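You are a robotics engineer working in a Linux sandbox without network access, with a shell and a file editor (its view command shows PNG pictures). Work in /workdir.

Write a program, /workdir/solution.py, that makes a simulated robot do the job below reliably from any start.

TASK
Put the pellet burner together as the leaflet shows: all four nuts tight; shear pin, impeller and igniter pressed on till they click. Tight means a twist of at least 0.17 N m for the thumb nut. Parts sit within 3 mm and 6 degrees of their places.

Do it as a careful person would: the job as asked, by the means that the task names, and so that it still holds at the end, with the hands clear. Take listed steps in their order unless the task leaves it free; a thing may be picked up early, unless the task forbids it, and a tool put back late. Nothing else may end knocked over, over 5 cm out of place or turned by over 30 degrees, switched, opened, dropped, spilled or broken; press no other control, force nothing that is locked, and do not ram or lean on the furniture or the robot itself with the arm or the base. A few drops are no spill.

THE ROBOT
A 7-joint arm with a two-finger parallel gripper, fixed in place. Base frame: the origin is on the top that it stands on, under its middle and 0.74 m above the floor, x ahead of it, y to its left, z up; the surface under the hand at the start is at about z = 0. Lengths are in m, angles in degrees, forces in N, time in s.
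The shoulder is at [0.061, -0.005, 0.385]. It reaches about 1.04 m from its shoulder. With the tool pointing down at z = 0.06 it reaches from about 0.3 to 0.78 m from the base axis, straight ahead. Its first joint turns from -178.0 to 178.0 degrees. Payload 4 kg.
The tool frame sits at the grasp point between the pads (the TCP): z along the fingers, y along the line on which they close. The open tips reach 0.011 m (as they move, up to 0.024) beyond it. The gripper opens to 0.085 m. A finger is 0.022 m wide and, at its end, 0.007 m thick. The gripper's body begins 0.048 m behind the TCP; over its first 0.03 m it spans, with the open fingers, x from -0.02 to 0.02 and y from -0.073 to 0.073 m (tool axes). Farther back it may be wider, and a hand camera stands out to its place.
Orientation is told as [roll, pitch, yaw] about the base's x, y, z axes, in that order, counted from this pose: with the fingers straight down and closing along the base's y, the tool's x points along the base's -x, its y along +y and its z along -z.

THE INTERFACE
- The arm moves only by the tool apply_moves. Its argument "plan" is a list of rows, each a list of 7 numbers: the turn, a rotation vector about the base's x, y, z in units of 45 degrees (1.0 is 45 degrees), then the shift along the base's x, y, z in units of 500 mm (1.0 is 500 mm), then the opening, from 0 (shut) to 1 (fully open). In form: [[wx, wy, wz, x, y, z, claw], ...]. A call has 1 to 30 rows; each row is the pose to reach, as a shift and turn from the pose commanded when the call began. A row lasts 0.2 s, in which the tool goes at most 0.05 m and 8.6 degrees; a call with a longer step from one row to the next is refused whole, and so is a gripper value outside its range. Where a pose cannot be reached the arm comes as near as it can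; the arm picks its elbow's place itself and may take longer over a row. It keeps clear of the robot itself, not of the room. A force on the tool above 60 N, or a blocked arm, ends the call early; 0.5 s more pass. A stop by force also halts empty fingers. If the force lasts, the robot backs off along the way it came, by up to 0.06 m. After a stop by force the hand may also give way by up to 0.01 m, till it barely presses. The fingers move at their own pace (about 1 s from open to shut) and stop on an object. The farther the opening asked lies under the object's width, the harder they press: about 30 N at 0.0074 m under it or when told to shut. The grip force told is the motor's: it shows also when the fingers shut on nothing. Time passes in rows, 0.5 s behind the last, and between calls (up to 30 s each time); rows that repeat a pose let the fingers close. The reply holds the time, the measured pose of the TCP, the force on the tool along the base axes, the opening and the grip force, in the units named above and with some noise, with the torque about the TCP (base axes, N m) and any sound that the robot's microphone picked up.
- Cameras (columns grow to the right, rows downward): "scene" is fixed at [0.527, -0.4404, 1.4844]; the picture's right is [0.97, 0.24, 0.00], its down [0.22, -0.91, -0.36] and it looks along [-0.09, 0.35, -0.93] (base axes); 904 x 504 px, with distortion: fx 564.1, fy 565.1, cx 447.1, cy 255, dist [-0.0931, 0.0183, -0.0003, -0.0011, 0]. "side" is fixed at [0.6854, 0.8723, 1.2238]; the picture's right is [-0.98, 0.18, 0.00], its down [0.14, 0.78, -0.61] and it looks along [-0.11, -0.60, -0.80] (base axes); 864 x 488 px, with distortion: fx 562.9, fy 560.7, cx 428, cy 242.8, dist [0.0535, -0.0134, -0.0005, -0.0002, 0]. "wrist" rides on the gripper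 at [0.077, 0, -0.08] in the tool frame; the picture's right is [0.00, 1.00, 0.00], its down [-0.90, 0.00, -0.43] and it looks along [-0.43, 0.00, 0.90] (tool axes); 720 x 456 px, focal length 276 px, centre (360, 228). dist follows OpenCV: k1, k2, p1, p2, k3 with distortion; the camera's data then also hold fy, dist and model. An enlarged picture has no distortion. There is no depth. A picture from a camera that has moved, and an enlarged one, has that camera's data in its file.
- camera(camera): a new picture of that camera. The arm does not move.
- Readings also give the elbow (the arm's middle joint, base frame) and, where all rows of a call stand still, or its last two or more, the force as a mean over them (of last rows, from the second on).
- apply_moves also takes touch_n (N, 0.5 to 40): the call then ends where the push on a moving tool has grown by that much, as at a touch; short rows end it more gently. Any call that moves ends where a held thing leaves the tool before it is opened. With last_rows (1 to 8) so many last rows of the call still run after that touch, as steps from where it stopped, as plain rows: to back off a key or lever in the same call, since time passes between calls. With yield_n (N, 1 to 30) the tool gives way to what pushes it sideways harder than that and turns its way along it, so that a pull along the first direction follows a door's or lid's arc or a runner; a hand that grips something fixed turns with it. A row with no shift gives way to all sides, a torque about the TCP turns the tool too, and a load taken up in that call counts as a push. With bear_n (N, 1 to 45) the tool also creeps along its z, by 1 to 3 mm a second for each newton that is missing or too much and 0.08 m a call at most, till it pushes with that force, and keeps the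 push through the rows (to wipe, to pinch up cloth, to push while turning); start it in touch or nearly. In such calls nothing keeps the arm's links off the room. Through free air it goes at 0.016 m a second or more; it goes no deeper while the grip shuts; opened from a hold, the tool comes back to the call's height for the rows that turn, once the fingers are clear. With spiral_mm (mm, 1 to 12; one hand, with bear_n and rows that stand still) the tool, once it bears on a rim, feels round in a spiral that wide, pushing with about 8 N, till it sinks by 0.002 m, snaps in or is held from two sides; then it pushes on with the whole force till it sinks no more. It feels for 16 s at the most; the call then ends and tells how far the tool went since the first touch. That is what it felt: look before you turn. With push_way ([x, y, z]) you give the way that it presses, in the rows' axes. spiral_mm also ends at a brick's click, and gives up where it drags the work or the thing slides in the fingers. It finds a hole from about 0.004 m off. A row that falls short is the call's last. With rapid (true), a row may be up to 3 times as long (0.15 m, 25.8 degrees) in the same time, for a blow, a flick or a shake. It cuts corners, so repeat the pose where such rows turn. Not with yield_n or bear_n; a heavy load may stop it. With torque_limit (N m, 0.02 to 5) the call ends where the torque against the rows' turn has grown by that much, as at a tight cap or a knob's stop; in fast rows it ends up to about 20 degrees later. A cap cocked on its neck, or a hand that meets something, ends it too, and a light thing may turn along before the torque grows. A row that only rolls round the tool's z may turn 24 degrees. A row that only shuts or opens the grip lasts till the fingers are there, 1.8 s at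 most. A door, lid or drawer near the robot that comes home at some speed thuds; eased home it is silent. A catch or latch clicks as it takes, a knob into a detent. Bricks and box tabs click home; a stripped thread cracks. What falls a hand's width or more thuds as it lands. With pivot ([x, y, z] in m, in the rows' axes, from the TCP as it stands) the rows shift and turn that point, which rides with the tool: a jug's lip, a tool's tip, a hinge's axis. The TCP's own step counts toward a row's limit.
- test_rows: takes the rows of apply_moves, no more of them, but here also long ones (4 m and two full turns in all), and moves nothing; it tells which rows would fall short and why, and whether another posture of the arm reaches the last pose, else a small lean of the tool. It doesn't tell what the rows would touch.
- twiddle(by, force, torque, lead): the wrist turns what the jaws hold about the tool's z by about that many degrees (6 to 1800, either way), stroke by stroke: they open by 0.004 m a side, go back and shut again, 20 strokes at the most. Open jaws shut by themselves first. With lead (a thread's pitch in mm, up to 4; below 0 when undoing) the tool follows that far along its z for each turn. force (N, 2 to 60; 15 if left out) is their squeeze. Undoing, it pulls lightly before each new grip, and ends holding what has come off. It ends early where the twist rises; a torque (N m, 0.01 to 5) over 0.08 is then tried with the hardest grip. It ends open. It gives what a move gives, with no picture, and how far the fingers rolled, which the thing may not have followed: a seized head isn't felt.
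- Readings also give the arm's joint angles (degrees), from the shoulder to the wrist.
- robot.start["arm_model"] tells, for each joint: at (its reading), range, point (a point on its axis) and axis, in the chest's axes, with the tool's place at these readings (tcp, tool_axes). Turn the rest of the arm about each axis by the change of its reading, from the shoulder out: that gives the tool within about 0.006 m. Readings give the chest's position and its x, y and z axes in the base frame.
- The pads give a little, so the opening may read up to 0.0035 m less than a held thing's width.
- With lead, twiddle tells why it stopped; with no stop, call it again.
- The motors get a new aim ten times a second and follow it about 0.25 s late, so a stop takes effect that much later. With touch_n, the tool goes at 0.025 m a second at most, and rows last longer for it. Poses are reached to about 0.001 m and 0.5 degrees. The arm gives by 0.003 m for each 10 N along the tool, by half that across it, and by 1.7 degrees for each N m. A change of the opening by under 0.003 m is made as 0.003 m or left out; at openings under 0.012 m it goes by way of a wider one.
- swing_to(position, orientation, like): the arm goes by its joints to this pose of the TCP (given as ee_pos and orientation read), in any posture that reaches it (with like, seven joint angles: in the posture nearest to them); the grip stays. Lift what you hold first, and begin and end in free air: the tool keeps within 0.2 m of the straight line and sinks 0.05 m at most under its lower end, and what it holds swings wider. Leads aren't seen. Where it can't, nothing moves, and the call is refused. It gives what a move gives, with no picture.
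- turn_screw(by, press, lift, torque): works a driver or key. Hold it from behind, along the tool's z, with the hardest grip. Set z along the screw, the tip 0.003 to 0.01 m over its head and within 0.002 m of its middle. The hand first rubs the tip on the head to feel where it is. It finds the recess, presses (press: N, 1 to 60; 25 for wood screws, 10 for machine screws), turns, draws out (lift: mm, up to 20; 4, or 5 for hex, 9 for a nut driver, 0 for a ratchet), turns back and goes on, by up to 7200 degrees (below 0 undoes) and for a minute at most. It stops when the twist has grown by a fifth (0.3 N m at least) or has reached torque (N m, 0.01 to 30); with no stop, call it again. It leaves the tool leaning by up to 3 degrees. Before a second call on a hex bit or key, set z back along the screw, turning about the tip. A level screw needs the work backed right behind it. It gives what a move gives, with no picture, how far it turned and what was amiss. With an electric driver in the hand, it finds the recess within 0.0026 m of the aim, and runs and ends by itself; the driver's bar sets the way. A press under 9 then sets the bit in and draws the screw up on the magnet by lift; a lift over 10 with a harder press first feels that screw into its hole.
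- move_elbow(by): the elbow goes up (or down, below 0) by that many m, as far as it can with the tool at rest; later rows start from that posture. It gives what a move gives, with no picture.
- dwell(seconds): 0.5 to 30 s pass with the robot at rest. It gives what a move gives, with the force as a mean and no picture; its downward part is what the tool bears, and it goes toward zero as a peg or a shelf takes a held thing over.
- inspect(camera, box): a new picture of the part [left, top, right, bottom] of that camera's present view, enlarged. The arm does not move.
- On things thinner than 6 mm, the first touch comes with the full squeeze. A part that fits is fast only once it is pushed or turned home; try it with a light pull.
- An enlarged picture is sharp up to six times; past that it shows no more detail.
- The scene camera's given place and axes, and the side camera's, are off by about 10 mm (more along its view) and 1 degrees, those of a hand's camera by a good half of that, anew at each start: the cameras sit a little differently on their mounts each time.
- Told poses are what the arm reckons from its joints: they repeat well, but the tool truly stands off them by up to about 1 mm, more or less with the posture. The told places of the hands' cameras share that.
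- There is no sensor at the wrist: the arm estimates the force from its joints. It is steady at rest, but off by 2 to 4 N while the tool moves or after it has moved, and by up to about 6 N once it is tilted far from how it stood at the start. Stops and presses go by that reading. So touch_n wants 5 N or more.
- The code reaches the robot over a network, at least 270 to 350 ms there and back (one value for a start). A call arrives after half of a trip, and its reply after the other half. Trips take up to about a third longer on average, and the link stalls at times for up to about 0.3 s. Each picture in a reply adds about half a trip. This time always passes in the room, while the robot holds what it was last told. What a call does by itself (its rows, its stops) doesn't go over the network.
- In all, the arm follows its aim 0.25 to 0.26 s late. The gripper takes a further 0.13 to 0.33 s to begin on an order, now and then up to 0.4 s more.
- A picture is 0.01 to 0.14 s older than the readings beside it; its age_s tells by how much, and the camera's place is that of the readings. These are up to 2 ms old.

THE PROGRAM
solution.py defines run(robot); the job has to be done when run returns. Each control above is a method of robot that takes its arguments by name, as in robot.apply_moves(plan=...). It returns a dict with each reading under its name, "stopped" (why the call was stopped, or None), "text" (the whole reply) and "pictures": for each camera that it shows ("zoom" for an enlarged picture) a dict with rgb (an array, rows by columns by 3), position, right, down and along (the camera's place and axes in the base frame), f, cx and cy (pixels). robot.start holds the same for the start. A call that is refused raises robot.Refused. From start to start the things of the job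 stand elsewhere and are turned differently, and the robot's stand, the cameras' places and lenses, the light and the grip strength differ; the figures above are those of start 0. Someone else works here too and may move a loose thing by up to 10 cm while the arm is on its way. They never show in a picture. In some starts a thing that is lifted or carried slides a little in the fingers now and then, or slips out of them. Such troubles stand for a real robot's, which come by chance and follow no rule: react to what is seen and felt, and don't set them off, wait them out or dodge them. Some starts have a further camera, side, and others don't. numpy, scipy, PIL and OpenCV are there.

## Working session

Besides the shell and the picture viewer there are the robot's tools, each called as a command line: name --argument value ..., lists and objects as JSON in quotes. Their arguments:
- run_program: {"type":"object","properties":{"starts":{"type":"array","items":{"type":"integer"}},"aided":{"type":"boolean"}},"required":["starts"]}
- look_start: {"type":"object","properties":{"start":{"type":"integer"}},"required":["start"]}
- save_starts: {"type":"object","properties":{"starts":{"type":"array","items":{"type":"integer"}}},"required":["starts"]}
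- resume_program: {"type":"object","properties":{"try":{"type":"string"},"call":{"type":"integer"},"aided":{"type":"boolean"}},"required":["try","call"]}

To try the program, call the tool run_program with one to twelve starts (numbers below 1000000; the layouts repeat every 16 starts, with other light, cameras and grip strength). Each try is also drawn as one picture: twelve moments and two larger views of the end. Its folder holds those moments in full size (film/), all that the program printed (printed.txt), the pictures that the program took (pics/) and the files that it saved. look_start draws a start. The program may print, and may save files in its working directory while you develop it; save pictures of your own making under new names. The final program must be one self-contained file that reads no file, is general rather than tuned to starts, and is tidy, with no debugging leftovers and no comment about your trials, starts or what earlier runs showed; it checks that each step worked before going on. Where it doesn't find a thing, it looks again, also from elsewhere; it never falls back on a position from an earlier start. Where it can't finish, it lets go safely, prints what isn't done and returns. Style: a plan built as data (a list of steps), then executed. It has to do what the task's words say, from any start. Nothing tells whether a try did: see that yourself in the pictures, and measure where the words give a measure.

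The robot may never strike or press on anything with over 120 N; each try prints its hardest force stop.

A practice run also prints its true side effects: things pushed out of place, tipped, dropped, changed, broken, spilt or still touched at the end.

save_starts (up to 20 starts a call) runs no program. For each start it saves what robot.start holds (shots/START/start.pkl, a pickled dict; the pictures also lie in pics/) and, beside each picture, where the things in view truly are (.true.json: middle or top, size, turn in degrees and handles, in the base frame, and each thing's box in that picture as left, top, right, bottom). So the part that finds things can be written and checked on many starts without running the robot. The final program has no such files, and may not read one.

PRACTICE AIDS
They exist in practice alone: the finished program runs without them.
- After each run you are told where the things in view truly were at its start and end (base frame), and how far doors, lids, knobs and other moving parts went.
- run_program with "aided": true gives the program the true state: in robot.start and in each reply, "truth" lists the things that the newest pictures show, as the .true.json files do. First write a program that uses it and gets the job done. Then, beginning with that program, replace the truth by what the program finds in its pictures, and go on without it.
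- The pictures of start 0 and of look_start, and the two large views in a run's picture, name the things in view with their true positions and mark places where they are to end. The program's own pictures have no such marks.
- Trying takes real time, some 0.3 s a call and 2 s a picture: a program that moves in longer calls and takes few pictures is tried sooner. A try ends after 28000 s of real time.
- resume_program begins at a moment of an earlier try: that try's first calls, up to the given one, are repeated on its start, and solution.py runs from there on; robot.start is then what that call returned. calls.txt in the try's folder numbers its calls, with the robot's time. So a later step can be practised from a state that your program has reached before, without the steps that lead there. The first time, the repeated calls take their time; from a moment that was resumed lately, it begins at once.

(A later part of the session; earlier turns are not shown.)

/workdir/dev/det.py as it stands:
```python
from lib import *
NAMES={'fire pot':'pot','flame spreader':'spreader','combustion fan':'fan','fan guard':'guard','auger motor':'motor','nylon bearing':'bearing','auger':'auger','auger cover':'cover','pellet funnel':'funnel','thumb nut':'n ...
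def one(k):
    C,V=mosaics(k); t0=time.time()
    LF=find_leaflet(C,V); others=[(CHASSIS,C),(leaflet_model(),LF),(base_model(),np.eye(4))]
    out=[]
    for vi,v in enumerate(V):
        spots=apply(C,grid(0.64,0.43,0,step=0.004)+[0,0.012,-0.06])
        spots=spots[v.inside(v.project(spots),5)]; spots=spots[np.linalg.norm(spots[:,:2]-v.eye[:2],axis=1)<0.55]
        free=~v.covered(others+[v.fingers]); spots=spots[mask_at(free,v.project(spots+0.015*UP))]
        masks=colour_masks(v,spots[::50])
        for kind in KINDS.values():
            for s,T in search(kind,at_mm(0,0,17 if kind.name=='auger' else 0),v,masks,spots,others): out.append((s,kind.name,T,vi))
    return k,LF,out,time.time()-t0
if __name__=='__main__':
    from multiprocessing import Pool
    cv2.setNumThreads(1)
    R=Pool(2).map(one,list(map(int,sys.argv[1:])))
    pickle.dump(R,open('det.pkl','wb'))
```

```bash
cd /workdir && cat dev/snap.py dev/fp3.py dev/lg.sh; cat dev/plan.py; ls runs | tail -12; df -h /workdir | tail -1
```

```text
from lib import *
def restore(run,n):
    d=pickle.load(open(f'/workdir/runs/{run}/snap_{n}.pkl','rb'))
    kin=Kinematics.__new__(Kinematics); kin.__dict__.update(d['kin'])
    b=Bench(kin,d['chassis']); b.leaflet=d['leaflet']; b.things=[Thing(KINDS[k],T,1,s) for k,T,s in d['things']]
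    h=Hand.__new__(Hand); h.bench=b; h.kinematics=kin; h.load=None; h.mount=d['mount']; h.width=h.opening=d['opening']
    q=[l for l in open(f'/workdir/runs/{run}/log.txt') if ' q [' in l and int(l[1:].split()[0])<=n][-1]
    h.aim=h.tool=kin.forward(np.array(re.search(r' q \[([^\]]*)\]',q)[1].split(),float))[0]
    s=Scout(h); s.bench=b; s.in_stand=d['in_stand']
    return h,s
from fp import *
import collections
R=collections.defaultdict(list)
for d in sorted(glob.glob('/workdir/runs/022_*'))[4:10]:
    run=os.path.basename(d); mount,ch=runmount(run); pm=picmap(run); W=widths(run); snaps=sorted(int(re.findall(r'snap_(\d+)',f)[0]) for f in glob.glob(d+'/snap_*'))
    for l in open(d+'/log.txt'):
        m=re.match(r'\[(\d+) \d+s\] check sits (\w+) (\d\.\d+)',l)
        if not m or int(m[1]) not in pm: continue
        n=int(m[1]); h,s=restore(run,max(k for k in snaps if k<n)); b=s.bench; T=b.chassis@parse_pose(l); K=KINDS[m[2]]
        b.things=[t for t in b.things if t.kind is not K or (t.seated is not None and K.count>1)]
        v=View(loadpic(pm[n]),mount,width_at(W,n)); o=b.bodies(); T=refine(K.model,T,[v],spread(2,2,1,1,1,1),(2.5,1.5,1),o)
        R[K.name].append(f"{match(K.model,T,[v],o)[0]/K.usual:.2f}>{match(K.model,T,[v.without(b.burner())],o)[0]/K.usual:.2f}")
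for k in R: print(k,*R[k][:9])
#!/bin/bash
# lg.sh run start [grep -v pattern]: the log without the call lines
grep -v '^\[[0-9]* [0-9]*s\]    \. ' /workdir/runs/$1_start$2/log.txt | cut -c1-${3:-190}
from lib import *
from det import NAMES
NAMES=dict(NAMES,**{'igniter rod':'igniter','shear pin':'pin'})
CAL=pickle.load(open('/workdir/dev/cal.pkl','rb')); DET={r[0]:r for r in pickle.load(open('/workdir/dev/det.pkl','rb'))}
class FakeHand: pass
def world(k):
    st=pickle.load(open(f'/workdir/shots/{k}/start.pkl','rb'))
    kin=Kinematics(st); b=Bench(kin,CAL[k][0])
    b.leaflet=DET[k][1] if k in DET else b.chassis@at_mm(0,220,-60)
    for t in truth(k):
        if t['name'] not in NAMES: continue
        K=KINDS[NAMES[t['name']]]; T=pose(yaw=t['yaw']); T=shifted(T,t['centre']-apply(T,K.model.middle))
        if K.name not in('auger','pin','igniter'): T[2,3]=0
        if any(o.kind is K and apart(o.pose,T)<0.01 for o in b.things): continue
        b.things.append(Thing(K,T))
    ig=b.named('igniter')[0].pose
    b.things.append(Thing(KINDS['stand'],ig@inverse(IN_STAND['igniter'])))
    if k in DET:
        c=[(s,T) for s,n,T,v in DET[k][2] if n=='rest']
        if c: b.things.append(Thing(KINDS['rest'],max(c,key=lambda x:x[0])[1]))
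    b.things.append(Thing(KINDS['mug'],b.chassis@at_mm(-525,350,-60)))
    h=FakeHand(); h.bench=b; h.kinematics=kin; h.hand=h
    return b,h
def desc(h): 
    return f"t{tool_tilt(h.tool):.0f}"+("P" if abs(h.width-0.026)<1e-4 else "")+(f"r{angle_between(h.tool,h.coming):.0f}" if angle_between(h.tool,h.coming)>1 else '')
def do(b,f):
    s=''; step=f.step
    for _ in range(5):
        c=f.choose(b.named(step.part))
        if c is None:
            th=b.named(step.part)[0]
            try: tool,shift=best_push(b,th,f.next_holds(th))
            except Trouble: return s+'NONE',None
            th.pose=shifted(th.pose,shift-0.006*unit(shift)); s+='PUSH>'; continue
        th,h,op=c
        c,rel=f.release_for(th,h,{})
        s+=desc(h)+(f"o{(op-h.width)*500:.0f}" if op-h.width<0.013 else '')
        if rel: 
            th.pose=f.seat()@rel.turn
            if step.part=='nut':
                th.pose=shifted(th.pose,6*MM*UP)
                try: st=best_stroke(b,th); s+=f"s{15*(len(st)-1)}l{tool_tilt(st[0]):.0f}"
                except Trouble: s+='NOSTROKE'
                th.pose=shifted(th.pose,-6*MM*UP)
            th.seated=inverse(b.chassis)@th.pose
            return s+(f"d{rel.drop}" if rel.drop else '')+(f"c{c:.0f}" if c>1.5 else ''),th
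        _,rest,lying=best_rest(th.kind,h); th.pose=pose(th.middle*[1,1,0])@lying
        place,_=parking_place(b,th,h,rest,lying,f.next_holds(th)); th.pose=place@inverse(rest)@lying; s+=f'>PARK{tilt_of(rest):.0f}/{tilt_of(lying):.0f}>'; f.parkings+=1
    return s+'LOOP',None
def one(k,prep=None):
    b,h=world(k); out=[]; t0=time.time()
    for step in PLAN:
        f=Fitter(h,step)
        if not b.named(step.part): continue
        if prep: prep(b,step)
        s,th=do(b,f)
        if th is None and b.named(step.part):
            th=b.named(step.part)[0]; th.pose=f.seat(); th.seated=inverse(b.chassis)@th.pose
        out.append(step.part[:3]+':'+s)
    return f"{k} {time.time()-t0:.0f}s "+' '.join(out)
if __name__=='__main__':
    from multiprocessing import Pool
    for r in Pool(2).imap(one,list(map(int,sys.argv[1:])) or range(16)): print(r,flush=True)
022_start46
022_start47
022_start48
022_start49
023_start50
023_start51
023_start52
023_start53
023_start54
023_start55
023_start56
023_start57
/dev/vda        252G  7.2G   75G   9% /
```

```bash
cd /workdir && dev/lg.sh 023 56 200 | sed -n 1,80p; echo ------; dev/lg.sh 023 54 220 | grep -v "^\[[0-9]* [0-9]*s\]    \." | sed -n 1,140p
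```

```text
[12 32s] set_up (248.1 -129.3 60.0 | [0. 0.] -89.9) mount [-3.76  0.67  2.63] [-0.03 -0.14  0.18] 
[38 61s] REFUSED swing_to it found no way there; nothing moved
[39 66s] REFUSED swing_to it found no way there; nothing moved
[40 68s] REFUSED swing_to it found no way there; nothing moved
[50 102s] refit auger 1.24 (360.2 -135.2 11.7 | [ 0.3 -2.4] 88.0) d[-0.46  2.   -4.37] r[ 0.86  0.21 -0.25] vs-truth [1.11 0.98 1.19] yaw -0 tilt 2 
[50 102s] survey stations 5 rest:1.44 fan:1.10 spreader:1.08 guard:1.07 nut:1.05 nut:1.04 cover:1.03 stand:1.00 igniter:1.00 pin:1.00 pot:0.99 nut:0.95 nut:0.92 funnel:0.89 motor:0.88 impeller:0.88 be
[50 102s] FIT fan snap 50
[50 102s] choose == fan hold (4.9 -0.0 29.6 | [  0. -20.] 180.0) w 60 cost 1.7 open 74 
[54 109s] refit fan 1.11 (168.6 153.4 0.0 | [0.1 0.1] 26.7) d[0.81 0.48 1.02] r[ 0.57 -0.52  0.03] vs-truth [ 0.62  0.39 -0.36] yaw -0 tilt 0 
[59 119s] gauge d[0.19 0.35 0.18] r[ 0.04  0.2  -0.03] m [0.7  0.94] vs-truth [0.82 0.34 0.22] yaw -0 tilt 0 
[64 128s] gauge d[-0.08  0.03  0.15] r[-0.02 -0.08 -0.01] m [0.66 0.94] vs-truth [0.09 0.81 0.61] yaw 0 tilt 0 
[65 128s] sight_seat d[-0.5  -0.03  0.  ] r[ 0.    0.   -0.02] mouth [0. 0.] m [0.72 0.3 ] 
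[68 136s] sink by 51.3 -> 0.7 off [-0.19 -0.05] 
[71 139s] check sits fan 1.06 (-20.0 60.8 0.1 | [0.  0.1] 0.1) d[-0.04 -0.05  0.08] r[ 0.13 -0.02  0.  ] vs-truth [ 0.27  0.76 -0.32] yaw 0 tilt 0 
[71 139s] FIT pot snap 71
[71 139s] choose == pot hold (-1.0 -0.6 67.3 | [ 0. -5.] 30.0) w 62 cost 0.4 open 76 
[76 149s] refit pot 1.12 (343.4 -532.6 -0.1 | [-0.1  0.1] 9.9) d[-0.42 -0.31  1.4 ] r[-0.43  0.06 -0.08] vs-truth [ 1.42  1.42 -0.42] yaw -0 tilt 0 
[81 158s] gauge d[-0.24  0.62  0.22] r[-0.32 -0.16 -0.32] m [0.85 0.76] vs-truth [1.1  1.23 0.59] yaw -0 tilt 0 
[84 166s] DROP pot how 0.30 (230.9 -242.7 105.3 | [-0.3  0.2] 90.3)
[86 169s] PRINT pot: test drop
[89 173s] refit pot 0.21 (230.8 -242.7 104.9 | [-0.2  0. ] 90.2) d[0. 0. 0.] r[-0.  0.  0.] vs-truth [ 0.72 -1.69 61.52] yaw 13 tilt 34 
[99 193s] refit pot 0.41 (236.6 -262.6 63.4 | [ 36.7 -32.4  11.1] -134.6) d[0. 0. 0.] r[0. 0. 0.] vs-truth [2.82 0.38 9.89] yaw -32 tilt 34 
[99 193s] refit pot 0.39 (233.6 -223.4 120.3 | [177.7  -0.1   3.4] -97.2) d[0. 0. 0.] r[0. 0. 0.] vs-truth [ 2.29 16.59 17.73] yaw 6 tilt 34 
[102 199s] refit pot 0.33 (287.5 -141.4 125.2 | [ 43.1 -76.7  38.2] 126.2) d[0. 0. 0.] r[0. 0. 0.] vs-truth [87.08 99.22 54.3 ] yaw 49 tilt 34 cpu 3
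[108 207s] refit nut 0.95 (40.6 -252.5 0.0 | [0.  0.4] 2.4) d[ 0.13  0.15 -0.3 ] r[ 0.03 -0.22 -0.  ] vs-truth [-0.3   0.48 -0.47] yaw 0 tilt 0 
[108 207s] refit funnel 1.02 (374.0 -284.0 0.1 | [ 0.  -0.1] 92.7) d[ 2.76 -0.99  0.44] r[-0.17 -0.07  0.77] vs-truth [1.   0.98 0.12] yaw -0 tilt 0 
[111 225s] refit pot 0.82 (230.7 -256.9 48.6 | [33.4 -5.2  1.6] -171.6) d[-0.55  0.44 -0.73] r[0.14 6.7  9.34] vs-truth [0.61 0.63 0.23] yaw -69 tilt 34 
[114 231s] refit pot 0.73 (230.6 -257.1 48.5 | [32.7 -8.   2.3] -167.3) d[-0.16 -0.2  -0.15] r[0.12 2.94 4.25] vs-truth [0.49 0.37 0.13] yaw -64 tilt 34 cpu 3
[114 231s] look_round [ 230.72 -242.69  134.52] cpu 33
[114 231s] choose == pot hold (0.1 -0.0 68.7 | [  0. -16.] -10.0) w 62 cost 2.3 open 76 cpu 4
[118 247s] refit pot 0.76 (230.5 -256.7 48.4 | [33.2 -4.8  1.4] -172.4) d[-0.28  0.38 -0.33] r[ 0.28 -0.6  -1.11] vs-truth [0.47 0.71 0.13] yaw -69 tilt 34 cpu 4
[123 260s] gauge d[-0.4   0.2  -0.04] r[ 0.02  0.06 -0.4 ] m [0.44 0.89] vs-truth [1.54 1.43 0.45] yaw -69 tilt 34 
[129 278s] sink by 28.0 -> -10.0 off [298.79 382.41] 
[132 281s] refit pot 0.64 (528.6 140.9 -0.2 | [-0.1  0.1] -64.1) d[-0.4  -0.32 -0.24] r[ 0.02  0.13 -4.08] vs-truth [ 0.72  0.92 -0.57] yaw -69 tilt 0 
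[132 281s] lay_aside  
[132 281s] FIT fan snap 132
[133 281s] check sits fan 1.01 (-19.4 60.6 0.7 | [ 0.  -0.1] 0.2) d[-0.17 -0.61  0.73] r[-0.11 -0.01  0.  ] vs-truth [0.14 0.25 0.33] yaw 0 tilt 0 
[133 281s] FIT pot snap 133
[133 281s] choose == pot hold (-1.1 0.0 67.3 | [ 0. -5.] -0.0) w 62 cost 0.4 open 76 
[137 289s] refit pot 0.63 (528.7 140.5 0.0 | [-0.1  0. ] -62.5) d[ 0.08 -0.46  0.26] r[-0.03 -0.03  1.56] vs-truth [ 0.78  0.47 -0.3 ] yaw -68 tilt 0 
[142 299s] gauge d[-0.14  0.43  0.02] r[-0.03 -0.02 -0.01] m [0.48 0.9 ] vs-truth [ 0.4   1.32 -0.03] yaw -67 tilt 0 
[148 314s] gauge d[-0.16  0.1   0.19] r[-0.13 -0.07  0.32] m [0.5 0.9] vs-truth [0.14 1.09 0.74] yaw -67 tilt 0 
[149 314s] sight_seat d[0.64 0.39 0.31] r[ 0.    0.   -0.02] mouth [0. 0.] m [0.74 0.42] 
[151 320s] sink by 49.9 -> 16.5 off [ 0.96 -2.71] 
[154 323s] gauge d[-0.49 -0.75 -0.14] r[ 0.8  -0.63  0.24] m [0.48 0.89] vs-truth [0.47 0.62 0.28] yaw -70 tilt 1 
[155 323s] sight_seat d[-0.24 -0.01 -0.24] r[0. 0. 0.] mouth [0. 0.] m [0.7  0.41] 
[160 332s] sink by 50.3 -> 13.7 off [ 1.23 -2.65] 
[163 335s] gauge d[-2.27 -0.08  0.86] r[ 0.   -3.37 -2.81] m [0.49 0.87] vs-truth [ 0.6   1.65 -0.49] yaw -73 tilt 3 
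[164 335s] sight_seat d[ 0.09  0.34 -0.21] r[ 0.    0.   -0.02] mouth [0. 0.] m [0.66 0.43] 
[166 337s] gauge d[-0.07  0.15  0.05] r[-0.15 -0.02 -0.07] m [0.47 0.87] vs-truth [0.94 1.62 0.39] yaw -73 tilt 0 
[167 337s] sight_seat d[ 0.19 -0.19  0.22] r[0.   0.   0.01] mouth [0. 0.] m [0.66 0.35] 
[169 343s] sink by 50.3 -> 15.8 off [ 0.11 -2.44] 
[172 346s] gauge d[ 0.65  0.11 -0.08] r[-0.12  0.78  0.44] m [0.47 0.87] vs-truth [ 0.73  1.58 -0.14] yaw -73 tilt 1 
[173 346s] sight_seat d[-0.04  0.16  0.01] r[ 0.    0.   -0.02] mouth [0. 0.] m [0.66 0.35] 
[176 352s] sink by 49.3 -> 17.4 off [ 1.07 -1.48] 
[177 354s] PRINT pot: the pot does not go in
[180 360s] gauge d[ 2.49 -0.3  -0.27] r[0.34 2.72 0.87] m [0.48 0.89] vs-truth [0.67 1.11 0.21] yaw -74 tilt 3 
[181 360s] sight_seat d[-0.17  0.06  0.01] r[0.   0.   0.04] mouth [0. 0.] m [0.66 0.34] 
[183 362s] gauge d[0.07 0.06 0.  ] r[-0.06  0.07  0.14] m [0.49 0.89] vs-truth [ 0.46  1.05 -0.38] yaw -74 tilt 0 
[184 362s] sight_seat d[ 0.2  -0.07 -0.16] r[ 0.    0.   -0.03] mouth [0. 0.] m [0.69 0.41] 
[189 371s] sink by 50.0 -> 15.8 off [ 0.3 -2.3] 
[192 374s] gauge d[ 1.5  -0.12 -0.22] r[ 0.12  1.73 -0.11] m [0.48 0.89] vs-truth [0.98 0.71 0.32] yaw -74 tilt 2 
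[193 374s] sight_seat d[-0.19 -0.25  0.3 ] r[ 0.    0.   -0.01] mouth [0. 0.] m [0.68 0.41] 
[198 383s] sink by 50.0 -> 19.1 off [0.29 0.05] 
[201 386s] gauge d[ 0.81 -0.03 -0.05] r[ 0.04  0.88 -0.09] m [0.47 0.89] vs-truth [0.67 1.38 0.38] yaw -74 tilt 1 
[202 386s] sight_seat d[ 0.13  0.15 -0.2 ] r[0.   0.   0.01] mouth [0. 0.] m [0.71 0.41] 
[205 392s] sink by 49.7 -> 20.1 off [-1.18  0.45] 
[208 395s] gauge d[ 2.29 -0.03 -0.19] r[0.1  2.52 0.78] m [0.47 0.89] vs-truth [1.09 0.55 0.11] yaw -75 tilt 2 
[209 395s] sight_seat d[-0.06 -0.03  0.03] r[0.   0.   0.01] mouth [0. 0.] m [0.7  0.43] 
[213 403s] sink by 50.3 -> 13.1 off [ 0.07 -2.54] 
[214 404s] PRINT pot: the pot does not go in
[221 425s] sink by 28.0 -> -14.9 off [299.26 382.18] 
[224 428s] refit pot 0.63 (529.4 141.4 -0.0 | [-0.2  0. ] -63.1) d[-0.32 -0.28 -0.68] r[-0.04  0.17 -3.14] vs-truth [ 0.51  1.41 -0.38] yaw -77 tilt 0 
[224 428s] lay_aside  
[224 428s] choose == pot hold (-1.1 -0.4 67.3 | [ 0. -5.] 20.0) w 62 cost 0.4 open 76 
[229 437s] refit pot 0.63 (529.7 141.3 -0.0 | [-0.1  0. ] -53.6) d[ 0.32 -0.11 -0.01] r[-0.02 -0.04  9.54] vs-truth [ 0.8   1.33 -0.39] yaw -68 tilt 0 
[234 447s] gauge d[-0.3   0.52  0.1 ] r[-0.13 -0.23 -0.22] m [0.53 0.79] vs-truth [ 0.29  0.85 -0.05] yaw -68 tilt 0 
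[240 463s] gauge d[-0.29 -0.18 -0.1 ] r[ 0.11 -0.44 -0.18] m [0.5  0.79] vs-truth [0.53 1.09 0.14] yaw -67 tilt 0 
[241 463s] sight_seat d[-0.11 -0.04  0.03] r[ 0.    0.   -0.03] mouth [0. 0.] m [0.76 0.35] 
[244 470s] sink by 49.7 -> 17.7 off [ 0.17 -1.72] 
------
[0 0s] REFUSED swing_to it found no way there; nothing moved
[0 0s] REFUSED swing_to it found no way there; nothing moved
[0 0s] REFUSED swing_to it found no way there; nothing moved
[1 3s] REFUSED swing_to it found no way there; nothing moved
[14 34s] set_up (297.6 319.7 60.0 | [0. 0.] -90.3) mount [-1.72  2.65  4.93] [ 0.34 -0.19  0.52] cpu 2
[41 68s] REFUSED swing_to it found no way there; nothing moved
[42 71s] REFUSED swing_to it found no way there; nothing moved
[51 106s] refit nut 1.15 (461.3 139.2 0.2 | [-0.1 -0. ] 10.5) d[-0.66 -0.21  0.18] r[ 0.22  0.15 -0.  ] vs-truth [-1.76  0.2  -0.28] yaw -0 tilt 0 
[54 109s] refit nut 1.15 (201.4 85.9 0.3 | [-0.1 -0. ] 2.5) d[-1.33 -4.36 -0.14] r[ 0.3  -0.38  0.  ] vs-truth [-1.6  -0.04 -0.24] yaw -0 tilt 0 
[57 114s] refit bearing 1.11 (461.9 555.1 0.2 | [-0.  0.] 127.7) d[-2.97 -1.54 -0.04] r[-0.2   0.09  0.56] vs-truth [-2.07  0.1  -0.01] yaw -0 tilt 0 
[60 117s] refit fan 1.12 (152.0 537.2 -0.1 | [ 0.4 -0.4] 20.2) d[-1.56 -2.53  0.77] r[ 0.46 -0.24  0.11] vs-truth [-1.02 -0.89 -0.52] yaw -1 tilt 0 
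[63 121s] refit nut 1.16 (130.1 381.0 0.2 | [-0.1 -0.1] 5.5) d[-3.54 -3.49 -0.26] r[-0.1  -0.43  0.  ] vs-truth [-0.97 -0.02 -0.31] yaw -0 tilt 0 
[67 130s] refit nut 1.14 (291.5 -82.7 0.2 | [0.1 0.2] 12.8) d[-2.32  0.71 -0.27] r[ 0.2   0.03 -0.  ] vs-truth [-0.43  0.31 -0.29] yaw -0 tilt 0 
[70 133s] refit funnel 0.91 (390.7 0.1 -0.0 | [ 0.  -0.1] 15.4) d[-1.    2.28  1.79] r[-0.29 -0.56  0.14] vs-truth [-1.35  1.13  0.05] yaw -1 tilt 0 
[70 133s] survey stations 5 spreader:0.93 cover:0.93 rest:0.92 guard:0.89 stand:0.88 igniter:1.00 pin:1.00 pot:0.86 motor:0.83 impeller:0.82 auger:0.80 nut:1.15 nut:1.15 bearing:1.11 fan:1.12 nut:1.16 nut:1.14 funnel:0.9
[70 133s] FIT fan snap 70
[70 133s] choose == fan hold (0.0 0.0 26.9 | [0. 0.] -90.0) w 60 cost 0.0 open 74 
[75 142s] refit fan 1.13 (152.5 536.5 -0.4 | [ 0.2 -0.3] 20.3) d[ 0.47 -0.7  -0.26] r[-0.19  0.12  0.06] vs-truth [-0.52 -1.55 -0.77] yaw -1 tilt 0 
[80 152s] gauge d[-0.78 -0.74  0.04] r[ 0.05 -0.02  0.33] m [0.7  0.93] vs-truth [-0.97 -1.7   0.12] yaw 0 tilt 0 
[84 158s] gauge d[ 0.16 -0.15 -0.18] r[0.22 0.11 0.12] m [0.66 0.93] vs-truth [-1.61 -2.17  0.45] yaw -0 tilt 0 
[85 158s] sight_seat d[-1.29 -0.7  -0.64] r[0.   0.   0.07] mouth [0. 0.] m [0.48 0.33] 
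[90 167s] sink by 50.9 -> 1.5 off [0.03 0.26] 
[93 170s] check sits fan 1.10 (-20.2 61.1 0.5 | [ 0.2 -0.3] 90.3) d[0.3  0.17 0.5 ] r[ 0.19 -0.32  0.  ] vs-truth [-1.55 -2.22 -0.54] yaw 0 tilt 0 
[93 170s] FIT pot snap 93
[93 170s] choose == pot hold (-1.1 0.0 67.3 | [ 0. -5.] -0.0) w 62 cost 0.4 open 76 
[99 182s] refit pot 0.95 (551.0 24.6 -0.3 | [0.5 0.5] 137.1) d[-3.12  1.96  2.27] r[-1.16 -0.44  0.16] vs-truth [-1.03  1.96 -0.61] yaw 0 tilt 0 
[104 192s] gauge d[-0.53 -0.97  0.66] r[ 0.25  0.12 -0.1 ] m [0.68 0.9 ] vs-truth [-1.23  1.76  0.6 ] yaw 0 tilt 0 
[109 202s] gauge d[ 0.18 -0.14 -0.06] r[ 0.28 -0.01  0.19] m [0.71 0.89] vs-truth [-0.64 -1.1   1.29] yaw -1 tilt 1 
[110 202s] sight_seat d[0.98 0.27 1.28] r[0.   0.   0.13] mouth [0. 0.] m [0.66 0.23] 
[115 212s] sink by 49.7 -> 0.3 off [-0.21  0.2 ] 
[118 215s] check sits pot 1.07 (111.9 -17.5 -45.5 | [0.2 0.4] 0.2) d[-0.    0.39 -0.54] r[ 0.38 -0.23  0.  ] vs-truth [-0.8  -0.84 -0.25] yaw 0 tilt 0 
[118 215s] FIT guard snap 118
[118 215s] choose == guard hold (-2.2 0.0 23.8 | [-0. 35.] 180.0) w 60 cost 3.2 open 74 cpu 3
[124 228s] refit guard 1.06 (378.8 807.6 -0.1 | [-0. -0.] 65.9) d[-4.97 -2.47 -1.19] r[-0.95  0.21 -0.25] vs-truth [-2.23 -1.41 -0.73] yaw -0 tilt 0 
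[129 237s] gauge d[ 0.72 -0.84  0.23] r[0.52 1.07 0.4 ] m [0.86 0.94] vs-truth [-2.06 -1.62 -1.43] yaw -0 tilt 0 
[134 252s] gauge d[-0.06  0.02 -0.18] r[-0.2  -0.55 -0.09] m [0.85 0.94] vs-truth [ 1.98 -0.56 -1.32] yaw -0 tilt 1 
[135 252s] sight_seat d[ 1.15 -0.16 -0.88] r[ 0.    0.   -0.32] mouth [0. 0.] m [0.44 0.38] 
[138 258s] sink by 26.5 -> -0.1 off [0.38 0.08] 
[141 261s] check sits guard 1.09 (-20.3 60.8 24.5 | [ 0.2 -0.1] -90.0) d[ 0.01  0.29 -0.47] r[-0.21  0.09 -0.  ] vs-truth [ 1.08 -0.77 -1.31] yaw -0 tilt 0 
[141 261s] FIT nut snap 141
[141 261s] choose == nut hold (0.0 0.0 33.7 | [0. 0.] -170.0) w 25 cost 0.0 open 39 
[147 276s] refit nut 1.14 (460.6 139.1 0.4 | [-0.1  0.2] 10.5) d[-0.7  -0.12  0.19] r[-0.05  0.17 -0.  ] vs-truth [-2.42  0.09 -0.09] yaw -0 tilt 0 
[152 285s] gauge d[-0.5  -0.73 -0.23] r[ 0.11  0.09 -0.31] m [0.89 0.71] vs-truth [-3.23  0.03  0.16] yaw -0 tilt 0 
[156 292s] gauge d[ 0.14  0.05 -0.05] r[-0.1   0.19 -0.24] m [0.88 0.71] vs-truth [-2.38 -0.22  0.84] yaw -0 tilt 0 
[157 292s] sight_seat d[-0.29 -0.02  1.77] r[0.   0.   0.38] mouth [0. 0.] m [0.43 0.31] 
[161 297s] sink by 17.9 -> 12.4 off [0.12 0.5 ] 
[164 300s] gauge d[ 0.06  0.04 -0.08] r[-0.06 -0.02 -0.16] m [0.86 0.71] vs-truth [-2.27 -0.22  0.94] yaw 0 tilt 1 
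[165 300s] sight_seat d[-2.15  0.68 -1.86] r[ 0.   0.  -0.2] mouth [0. 0.] m [0.58 0.31] 
[167 302s] gauge d[ 0.02 -0.04 -0.07] r[ 0.04 -0.05 -0.14] m [0.88 0.71] vs-truth [-2.   -0.49  0.1 ] yaw -0 tilt 1 
[168 302s] sight_seat d[ 0.16 -0.15  0.15] r[ 0.    0.   -0.03] mouth [0. 0.] m [0.6  0.31] 
[170 306s] sink by 18.2 -> 5.8 off [-1.19 -0.43] 
[173 309s] check sits nut 1.16 (-44.8 35.6 39.2 | [-0.3 -0.5] 131.0) d[-0.57  0.26  6.21] r[ 0.06 -0.54  0.  ] vs-truth [-2.3  -0.52  1.53] yaw -0 tilt 0 
[270 545s] check sits nut 0.98 (-45.5 35.5 33.8 | [-0.6  0. ] 127.4) d[-0.72  0.95  0.75] r[-0.51 -0.37 -0.  ] vs-truth [-1.42  0.29  1.07] yaw 0 tilt 0 
[270 545s] screw_down vs-truth [-1.42  0.29  1.07] yaw 0 tilt 0 
[270 545s] FIT bearing snap 270
[270 545s] choose == bearing hold (0.0 0.0 34.2 | [0. 0.] 90.0) w 12 cost 0.3 open 26 
[276 556s] refit bearing 1.01 (461.2 555.0 0.1 | [-0.3  0.2] 127.1) d[-0.69 -0.1  -0.07] r[ 0.08 -0.31 -0.58] vs-truth [-2.83 -0.02 -0.08] yaw -1 tilt 0 
[281 565s] gauge d[-0.43 -0.54  0.05] r[ 0.04  0.02 -0.36] m [0.64 0.65] vs-truth [-2.56 -0.56 -0.14] yaw 0 tilt 0 
[285 573s] gauge d[ 0.3  -0.01  0.17] r[-0.15  1.65 -0.06] m [0.63 0.65] vs-truth [-3.54  1.48  0.07] yaw 1 tilt 0 
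[286 573s] sight_seat d[-1.22  0.13  0.5 ] r[ 0.    0.   -0.04] mouth [0. 0.] m [0.52 0.29] 
[288 577s] sink by 12.0 -> 7.4 off [0.32 0.22] 
[291 579s] gauge d[-0.14  0.    0.26] r[-0.07  0.12  0.07] m [0.57 0.65] vs-truth [-2.74  0.7  -0.18] yaw 0 tilt 2 
[292 579s] sight_seat d[0. 0. 0.] r[0. 0. 0.] mouth [0. 0.] m [0.46 0.31] 
[295 584s] sink by 12.1 -> 0.0 off [-0.59  0.51] 
[298 587s] check sits bearing 1.09 (-64.4 -16.8 0.3 | [-1.3  1. ] -179.8) d[0.65 0.69 0.24] r[-1.03 -1.32  0.  ] vs-truth [-3.11  0.68  0.35] yaw -0 tilt 0 
[298 587s] FIT motor snap 298
[298 587s] choose == motor hold (0.0 0.0 40.2 | [0. 0.] -0.0) w 49 cost 0.0 open 63 
[303 597s] refit motor 1.10 (335.9 622.5 0.1 | [0.2 0.6] -106.9) d[-2.25 -1.66 -0.36] r[ 0.46  0.1  -0.36] vs-truth [-1.29 -1.22  0.26] yaw 0 tilt 0 
[308 607s] gauge d[-1.   -0.8   0.45] r[ 0.06 -0.21  0.3 ] m [0.74 0.85] vs-truth [-2.32 -1.91 -0.08] yaw 0 tilt 0 
[312 614s] gauge d[0.09 0.16 0.1 ] r[-0.13  0.1  -0.18] m [0.66 0.86] vs-truth [-1.26 -1.44 -0.17] yaw -0 tilt 0 
[313 614s] sight_seat d[ 1.34 -1.44 -0.05] r[ 0.    0.   -0.15] mouth [0. 0.] m [0.72 0.18] 
[318 622s] sink by 20.6 -> 0.4 off [0.21 0.07] 
[321 624s] check sits motor 1.00 (-145.8 -17.2 -0.4 | [0.2 0.7] -0.1) d[ 0.25  0.22 -0.42] r[ 0.65 -0.22 -0.  ] vs-truth [-1.7  -1.11 -0.05] yaw 0 tilt 0 
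[321 624s] FIT auger snap 321
[321 624s] choose == auger hold (95.0 0.0 31.0 | [0. 0.] -68.0) w 26 cost 1.0 open 40 
[327 634s] refit auger 0.94 (452.2 475.7 20.7 | [-0.9 -0. ] -93.2) d[-6.47  0.7   3.23] r[-0.48  0.92  0.24] vs-truth [-1.26  0.51  0.71] yaw -0 tilt 0 
[332 644s] gauge d[ 1.37  0.21 -0.2 ] r[-0.17  0.64  1.15] m [0.6  0.75] vs-truth [-2.99  0.57  1.31] yaw -0 tilt 1 
[337 651s] gauge d[ 0.09 -0.05  0.11] r[-0.23  0.74  0.05] m [0.59 0.75] vs-truth [-2.41  0.38  0.27] yaw -1 tilt 1 
[338 651s] sight_seat d[-0.37  1.13  0.07] r[0.   0.   0.13] mouth [0. 0.] m [0.6  0.33] 
[343 659s] sink by 22.4 -> 0.2 off [-0.19  0.74] 
[346 662s] check sits auger 0.91 (-103.2 -18.2 18.6 | [-0.6 -0.1] 0.1) d[0.03 0.58 0.4 ] r[-0.17  0.52 -0.  ] vs-truth [-2.01  0.73  1.38] yaw -1 tilt 0 
[346 662s] FIT pin snap 346
[346 662s] choose == pin hold (0.0 3.0 46.9 | [-0. -8.] -90.0) w 18 cost 0.7 open 32 cpu 8
[351 677s] refit pin 1.17 (290.2 18.7 37.6 | [ 0.  -0.5] -84.4) d[-0.97 -2.44  0.09] r[-0.02 -0.03  0.  ] vs-truth [-2.86  0.85 -0.87] yaw -0 tilt 0 
[356 685s] gauge d[ 0.55 -0.63 -1.78] r[-0.96  0.44 -5.8 ] m [0.88 0.67] vs-truth [-2.17  0.56  1.  ] yaw -0 tilt 0 
[359 693s] DROP pin how 0.38 (277.5 422.6 165.8 | [-0.1  0.1] -20.1)
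[361 696s] PRINT pin: test drop
[364 699s] refit pin 0.44 (278.0 422.6 165.8 | [-0.   0.2] -20.3) d[0. 0. 0.] r[-0.  0. -0.] vs-truth [-35.95  78.58 105.34] yaw -0 tilt 180 
[371 707s] refit rest 1.41 (449.7 410.2 0.3 | [-1.5  0.1] -93.5) d[-0.43 -1.1   0.5 ] r[ 0.04  1.43 -0.02]  
[371 707s] refit nut 0.88 (130.6 382.6 0.9 | [0.6 2. ] 5.5) d[0.55 1.65 0.74] r[ 0.44  2.15 -0.  ] vs-truth [0.01 1.55 0.42] yaw -0 tilt 0 
[374 713s] refit pin 0.97 (312.6 343.7 91.1 | [-179.9   -0.    -0.2] -176.9) d[ 0.53 -0.07  0.51] r[ 1.02  0.63 -0.  ] vs-truth [-1.39 -0.32 -0.45] yaw 0 tilt 180 
[374 713s] refit pin 0.47 (300.6 322.0 61.9 | [-4.7 80.8  4. ] 53.0) d[0. 0. 0.] r[0. 0. 0.] vs-truth [ -5.39  -8.89 -11.62] yaw -0 tilt 180 
[374 713s] refit pin 0.51 (304.4 322.3 76.4 | [ 2.3 87.4 -2.2] 77.4) d[0. 0. 0.] r[0. 0. 0.] vs-truth [-5.44 -6.77  1.12] yaw 0 tilt 180 
[377 719s] refit pin 1.04 (313.5 343.5 91.1 | [179.8   0.   -0.3] -176.9) d[ 0.84 -0.25 -0.01] r[ 0.35 -0.31  0.  ] vs-truth [-0.47 -0.48 -0.46] yaw 0 tilt 180 
[377 719s] look_round [278.05 422.58 181.34] cpu 3
[377 719s] choose == pin hold (0.5 -3.0 -9.4 | [-179.3   -0.   -15.7] -80.0) w 5 cost 1.8 open 7 cpu 14
[381 740s] refit pin 1.09 (312.5 342.9 91.1 | [-180.     0.     0.3] 179.1) d[-0.49 -1.21 -0.96] r[-0.13  0.22 -0.  ] vs-truth [-1.43 -1.07 -0.41] yaw 0 tilt 180 
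[391 752s] refit rest 1.30 (450.2 410.9 -0.1 | [-1.7  0.6] -93.1) d[ 0.52  0.67 -0.4 ] r[0.49 0.18 0.39]  
[391 752s] refit auger 0.70 (280.0 422.8 79.2 | [0.  0.2] -90.8) d[ 1.18 -0.26  0.46] r[ 0.2  -0.05 -0.18] vs-truth [-1.1   0.48  0.92] yaw -1 tilt 0 
[391 752s] look_round [311.91 339.93 100.57] 
[391 752s] PRINT pin: the fingers met something on their way
[391 752s] choose == pin hold (3.0 -0.5 -9.4 | [-179.3   -0.   -15.7] -10.0) w 5 cost 1.8 open 7 cpu 14
[395 778s] refit pin 1.00 (311.2 344.2 91.2 | [-179.8   -0.    -0.2] 179.1) d[-1.27  1.3   0.1 ] r[-0.13  0.33 -0.  ] vs-truth [-1.79  0.19 -0.3 ] yaw 0 tilt 180 
[400 786s] gauge d[-0.58 -0.36 -0.1 ] r[0.05 0.69 0.01] m [0.66 0.21] vs-truth [-2.71  0.23  0.12] yaw 0 tilt 180 
[405 804s] sink by 28.0 -> -35.3 off [ 177.73 -164.54] 
[408 807s] refit pin 1.12 (456.8 258.1 31.4 | [-179.8    0.     0.3] -120.0) d[-0.29  0.41  0.09] r[ 0.05 -0.24  0.  ] vs-truth [-1.18 -0.93 -0.16] yaw 0 tilt 180 
[408 807s] lay_aside  
[408 807s] FIT pot snap 408
[418 822s] refit pot 0.93 (279.9 209.0 14.8 | [ 0.2 -1. ] -89.9) d[ 2.02  0.06 -1.69] r[-2.04  0.46  0.3 ] vs-truth [-0.17  1.51 -0.6 ] yaw 0 tilt 0 
[418 822s] PRINT pot: the pot does not sit in its place
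[418 822s] FIT pot snap 418
[418 822s] choose == pot hold (-1.1 0.4 67.3 | [-0. -5.] -20.0) w 62 cost 0.5 open 76 cpu 2
[422 832s] refit pot 1.01 (279.7 207.9 14.9 | [0.4 0.3] -90.0) d[-0.19 -1.08  0.18] r[ 1.27 -0.23 -0.17] vs-truth [-0.48 -0.23 -0.42] yaw -0 tilt 0 
[427 842s] gauge d[-0.44 -1.08 -0.13] r[0.57 0.11 0.36] m [0.65 0.79] vs-truth [-2.17 -0.78  0.16] yaw -0 tilt 0 
[429 843s] gauge d[-0.03  0.   -0.  ] r[-0.03 -0.04 -0.02] m [0.66 0.79] vs-truth [-1.39 -0.75  0.04] yaw -1 tilt 0 
[430 843s] sight_seat d[ 2.   -0.28 -0.11] r[0.   0.   0.51] mouth [0. 0.] m [0.66 0.26] 
[435 853s] sink by 50.2 -> -0.1 off [-0.24  0.58] 
[438 856s] check sits pot 1.06 (111.6 -17.4 -45.3 | [0.3 0.3] -0.0) d[ 0.13  0.69 -0.26] r[ 0.28 -0.39 -0.  ] vs-truth [-1.16 -1.24 -0.07] yaw -0 tilt 0 
[438 856s] FIT auger snap 438
[439 856s] check sits auger 1.16 (-102.2 -16.9 19.3 | [-0. -0.] -0.6) d[ 0.43 -0.52  0.84] r[-0.07 -0.05 -0.  ] vs-truth [-0.96 -0.58  1.81] yaw -1 tilt 0 
[439 856s] FIT pin snap 439
[439 856s] choose == pin hold (-6.0 1.1 -8.6 | [177.3   0.  -31.3] -10.0) w 5 cost 2.7 open 19 cpu 7
[445 872s] refit pin 1.03 (456.8 257.9 31.1 | [-179.7    0.     0.1] -120.0) d[ 0.03 -0.15 -0.27] r[-0.12 -0.05 -0.  ] vs-truth [-1.14 -1.11 -0.43] yaw -0 tilt 180 
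[450 881s] gauge d[-0.87 -0.58 -0.12] r[ 0.28  0.38 -0.18] m [0.89 0.3 ] vs-truth [-1.18 -1.41  0.78] yaw -0 tilt 180 
[456 905s] sink by 28.0 -> -50.0 off [ 207.33 -658.32] 
[459 908s] refit pin 0.99 (488.7 -241.4 8.7 | [ 74.7  61.3 -62.7] 177.3) d[ 1.59 -4.73 -0.93] r[-0.22  0.   -3.91] vs-truth [-1.21 -1.88 -0.4 ] yaw 0 tilt 92 
[459 908s] lay_aside  cpu 8
[459 908s] choose == pin hold (-19.6 3.5 33.1 | [ 0. 50.] 170.0) w 18 cost 3.9 open 32 cpu 7
[465 928s] refit pin 1.13 (488.8 -241.2 9.2 | [ 74.   61.7 -62.1] 176.8) d[0.09 0.2  0.5 ] r[ 0.17 -0.01  0.35] vs-truth [-1.21 -1.67  0.14] yaw -0 tilt 92 
[470 937s] gauge d[0.8  0.42 6.71] r[ 0.24 10.71 -2.96] m [0.84 0.72] vs-truth [-0.29 -5.13 -2.82] yaw -0 tilt 92 
[475 950s] gauge d[ 0.05  0.09 -0.07] r[ 0.   -0.11  0.11] m [0.89 0.72] vs-truth [-1.72  1.55 -6.62] yaw -0 tilt 13 
[476 950s] sight_seat d[ 1.02 -1.45 -1.36] r[ 0.   0.  -0.6] mouth [0.37 0.32] m [0.69 0.12] 
[479 957s] sink by 9.7 -> 11.8 off [0.17 0.65] 
[481 960s] sink by 5.8 -> 11.5 off [0.55 0.83] 
[493 984s] refit pin 0.35 (280.5 420.6 69.5 | [-0.1  0. ] 149.3) d[0. 0. 0.] r[0. 0. 0.] vs-truth [48.51  2.62  9.05] yaw 0 tilt 180 
[499 992s] refit rest 1.46 (449.3 410.4 0.3 | [-1.7  0.3] -93.4) d[-0.88 -0.52  0.43] r[-0.34 -0.   -0.24]  
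[499 992s] refit nut 0.85 (130.8 382.4 -0.0 | [0.  0.1] 5.5) d[ 0.21 -0.19 -0.95] r[-0.39 -1.93  0.  ] vs-truth [-0.16  1.43 -0.52] yaw -0 tilt 0 
[502 1001s] refit pin 1.07 (231.0 418.1 91.0 | [-179.8    0.     0.2] -177.8) d[-4.46 -0.38 -6.36] r[ 0.02 -8.68  0.02] vs-truth [-0.97  0.08 -0.54] yaw 0 tilt 180 
[505 1006s] refit pin 1.00 (231.6 417.8 91.0 | [179.8   0.   -0.2] -177.8) d[ 0.61 -0.29 -0.04] r[ 0.33 -0.02  0.  ] vs-truth [-0.36 -0.13 -0.58] yaw 0 tilt 180 
[505 1006s] look_round [280.51 420.62  85.05] 
```

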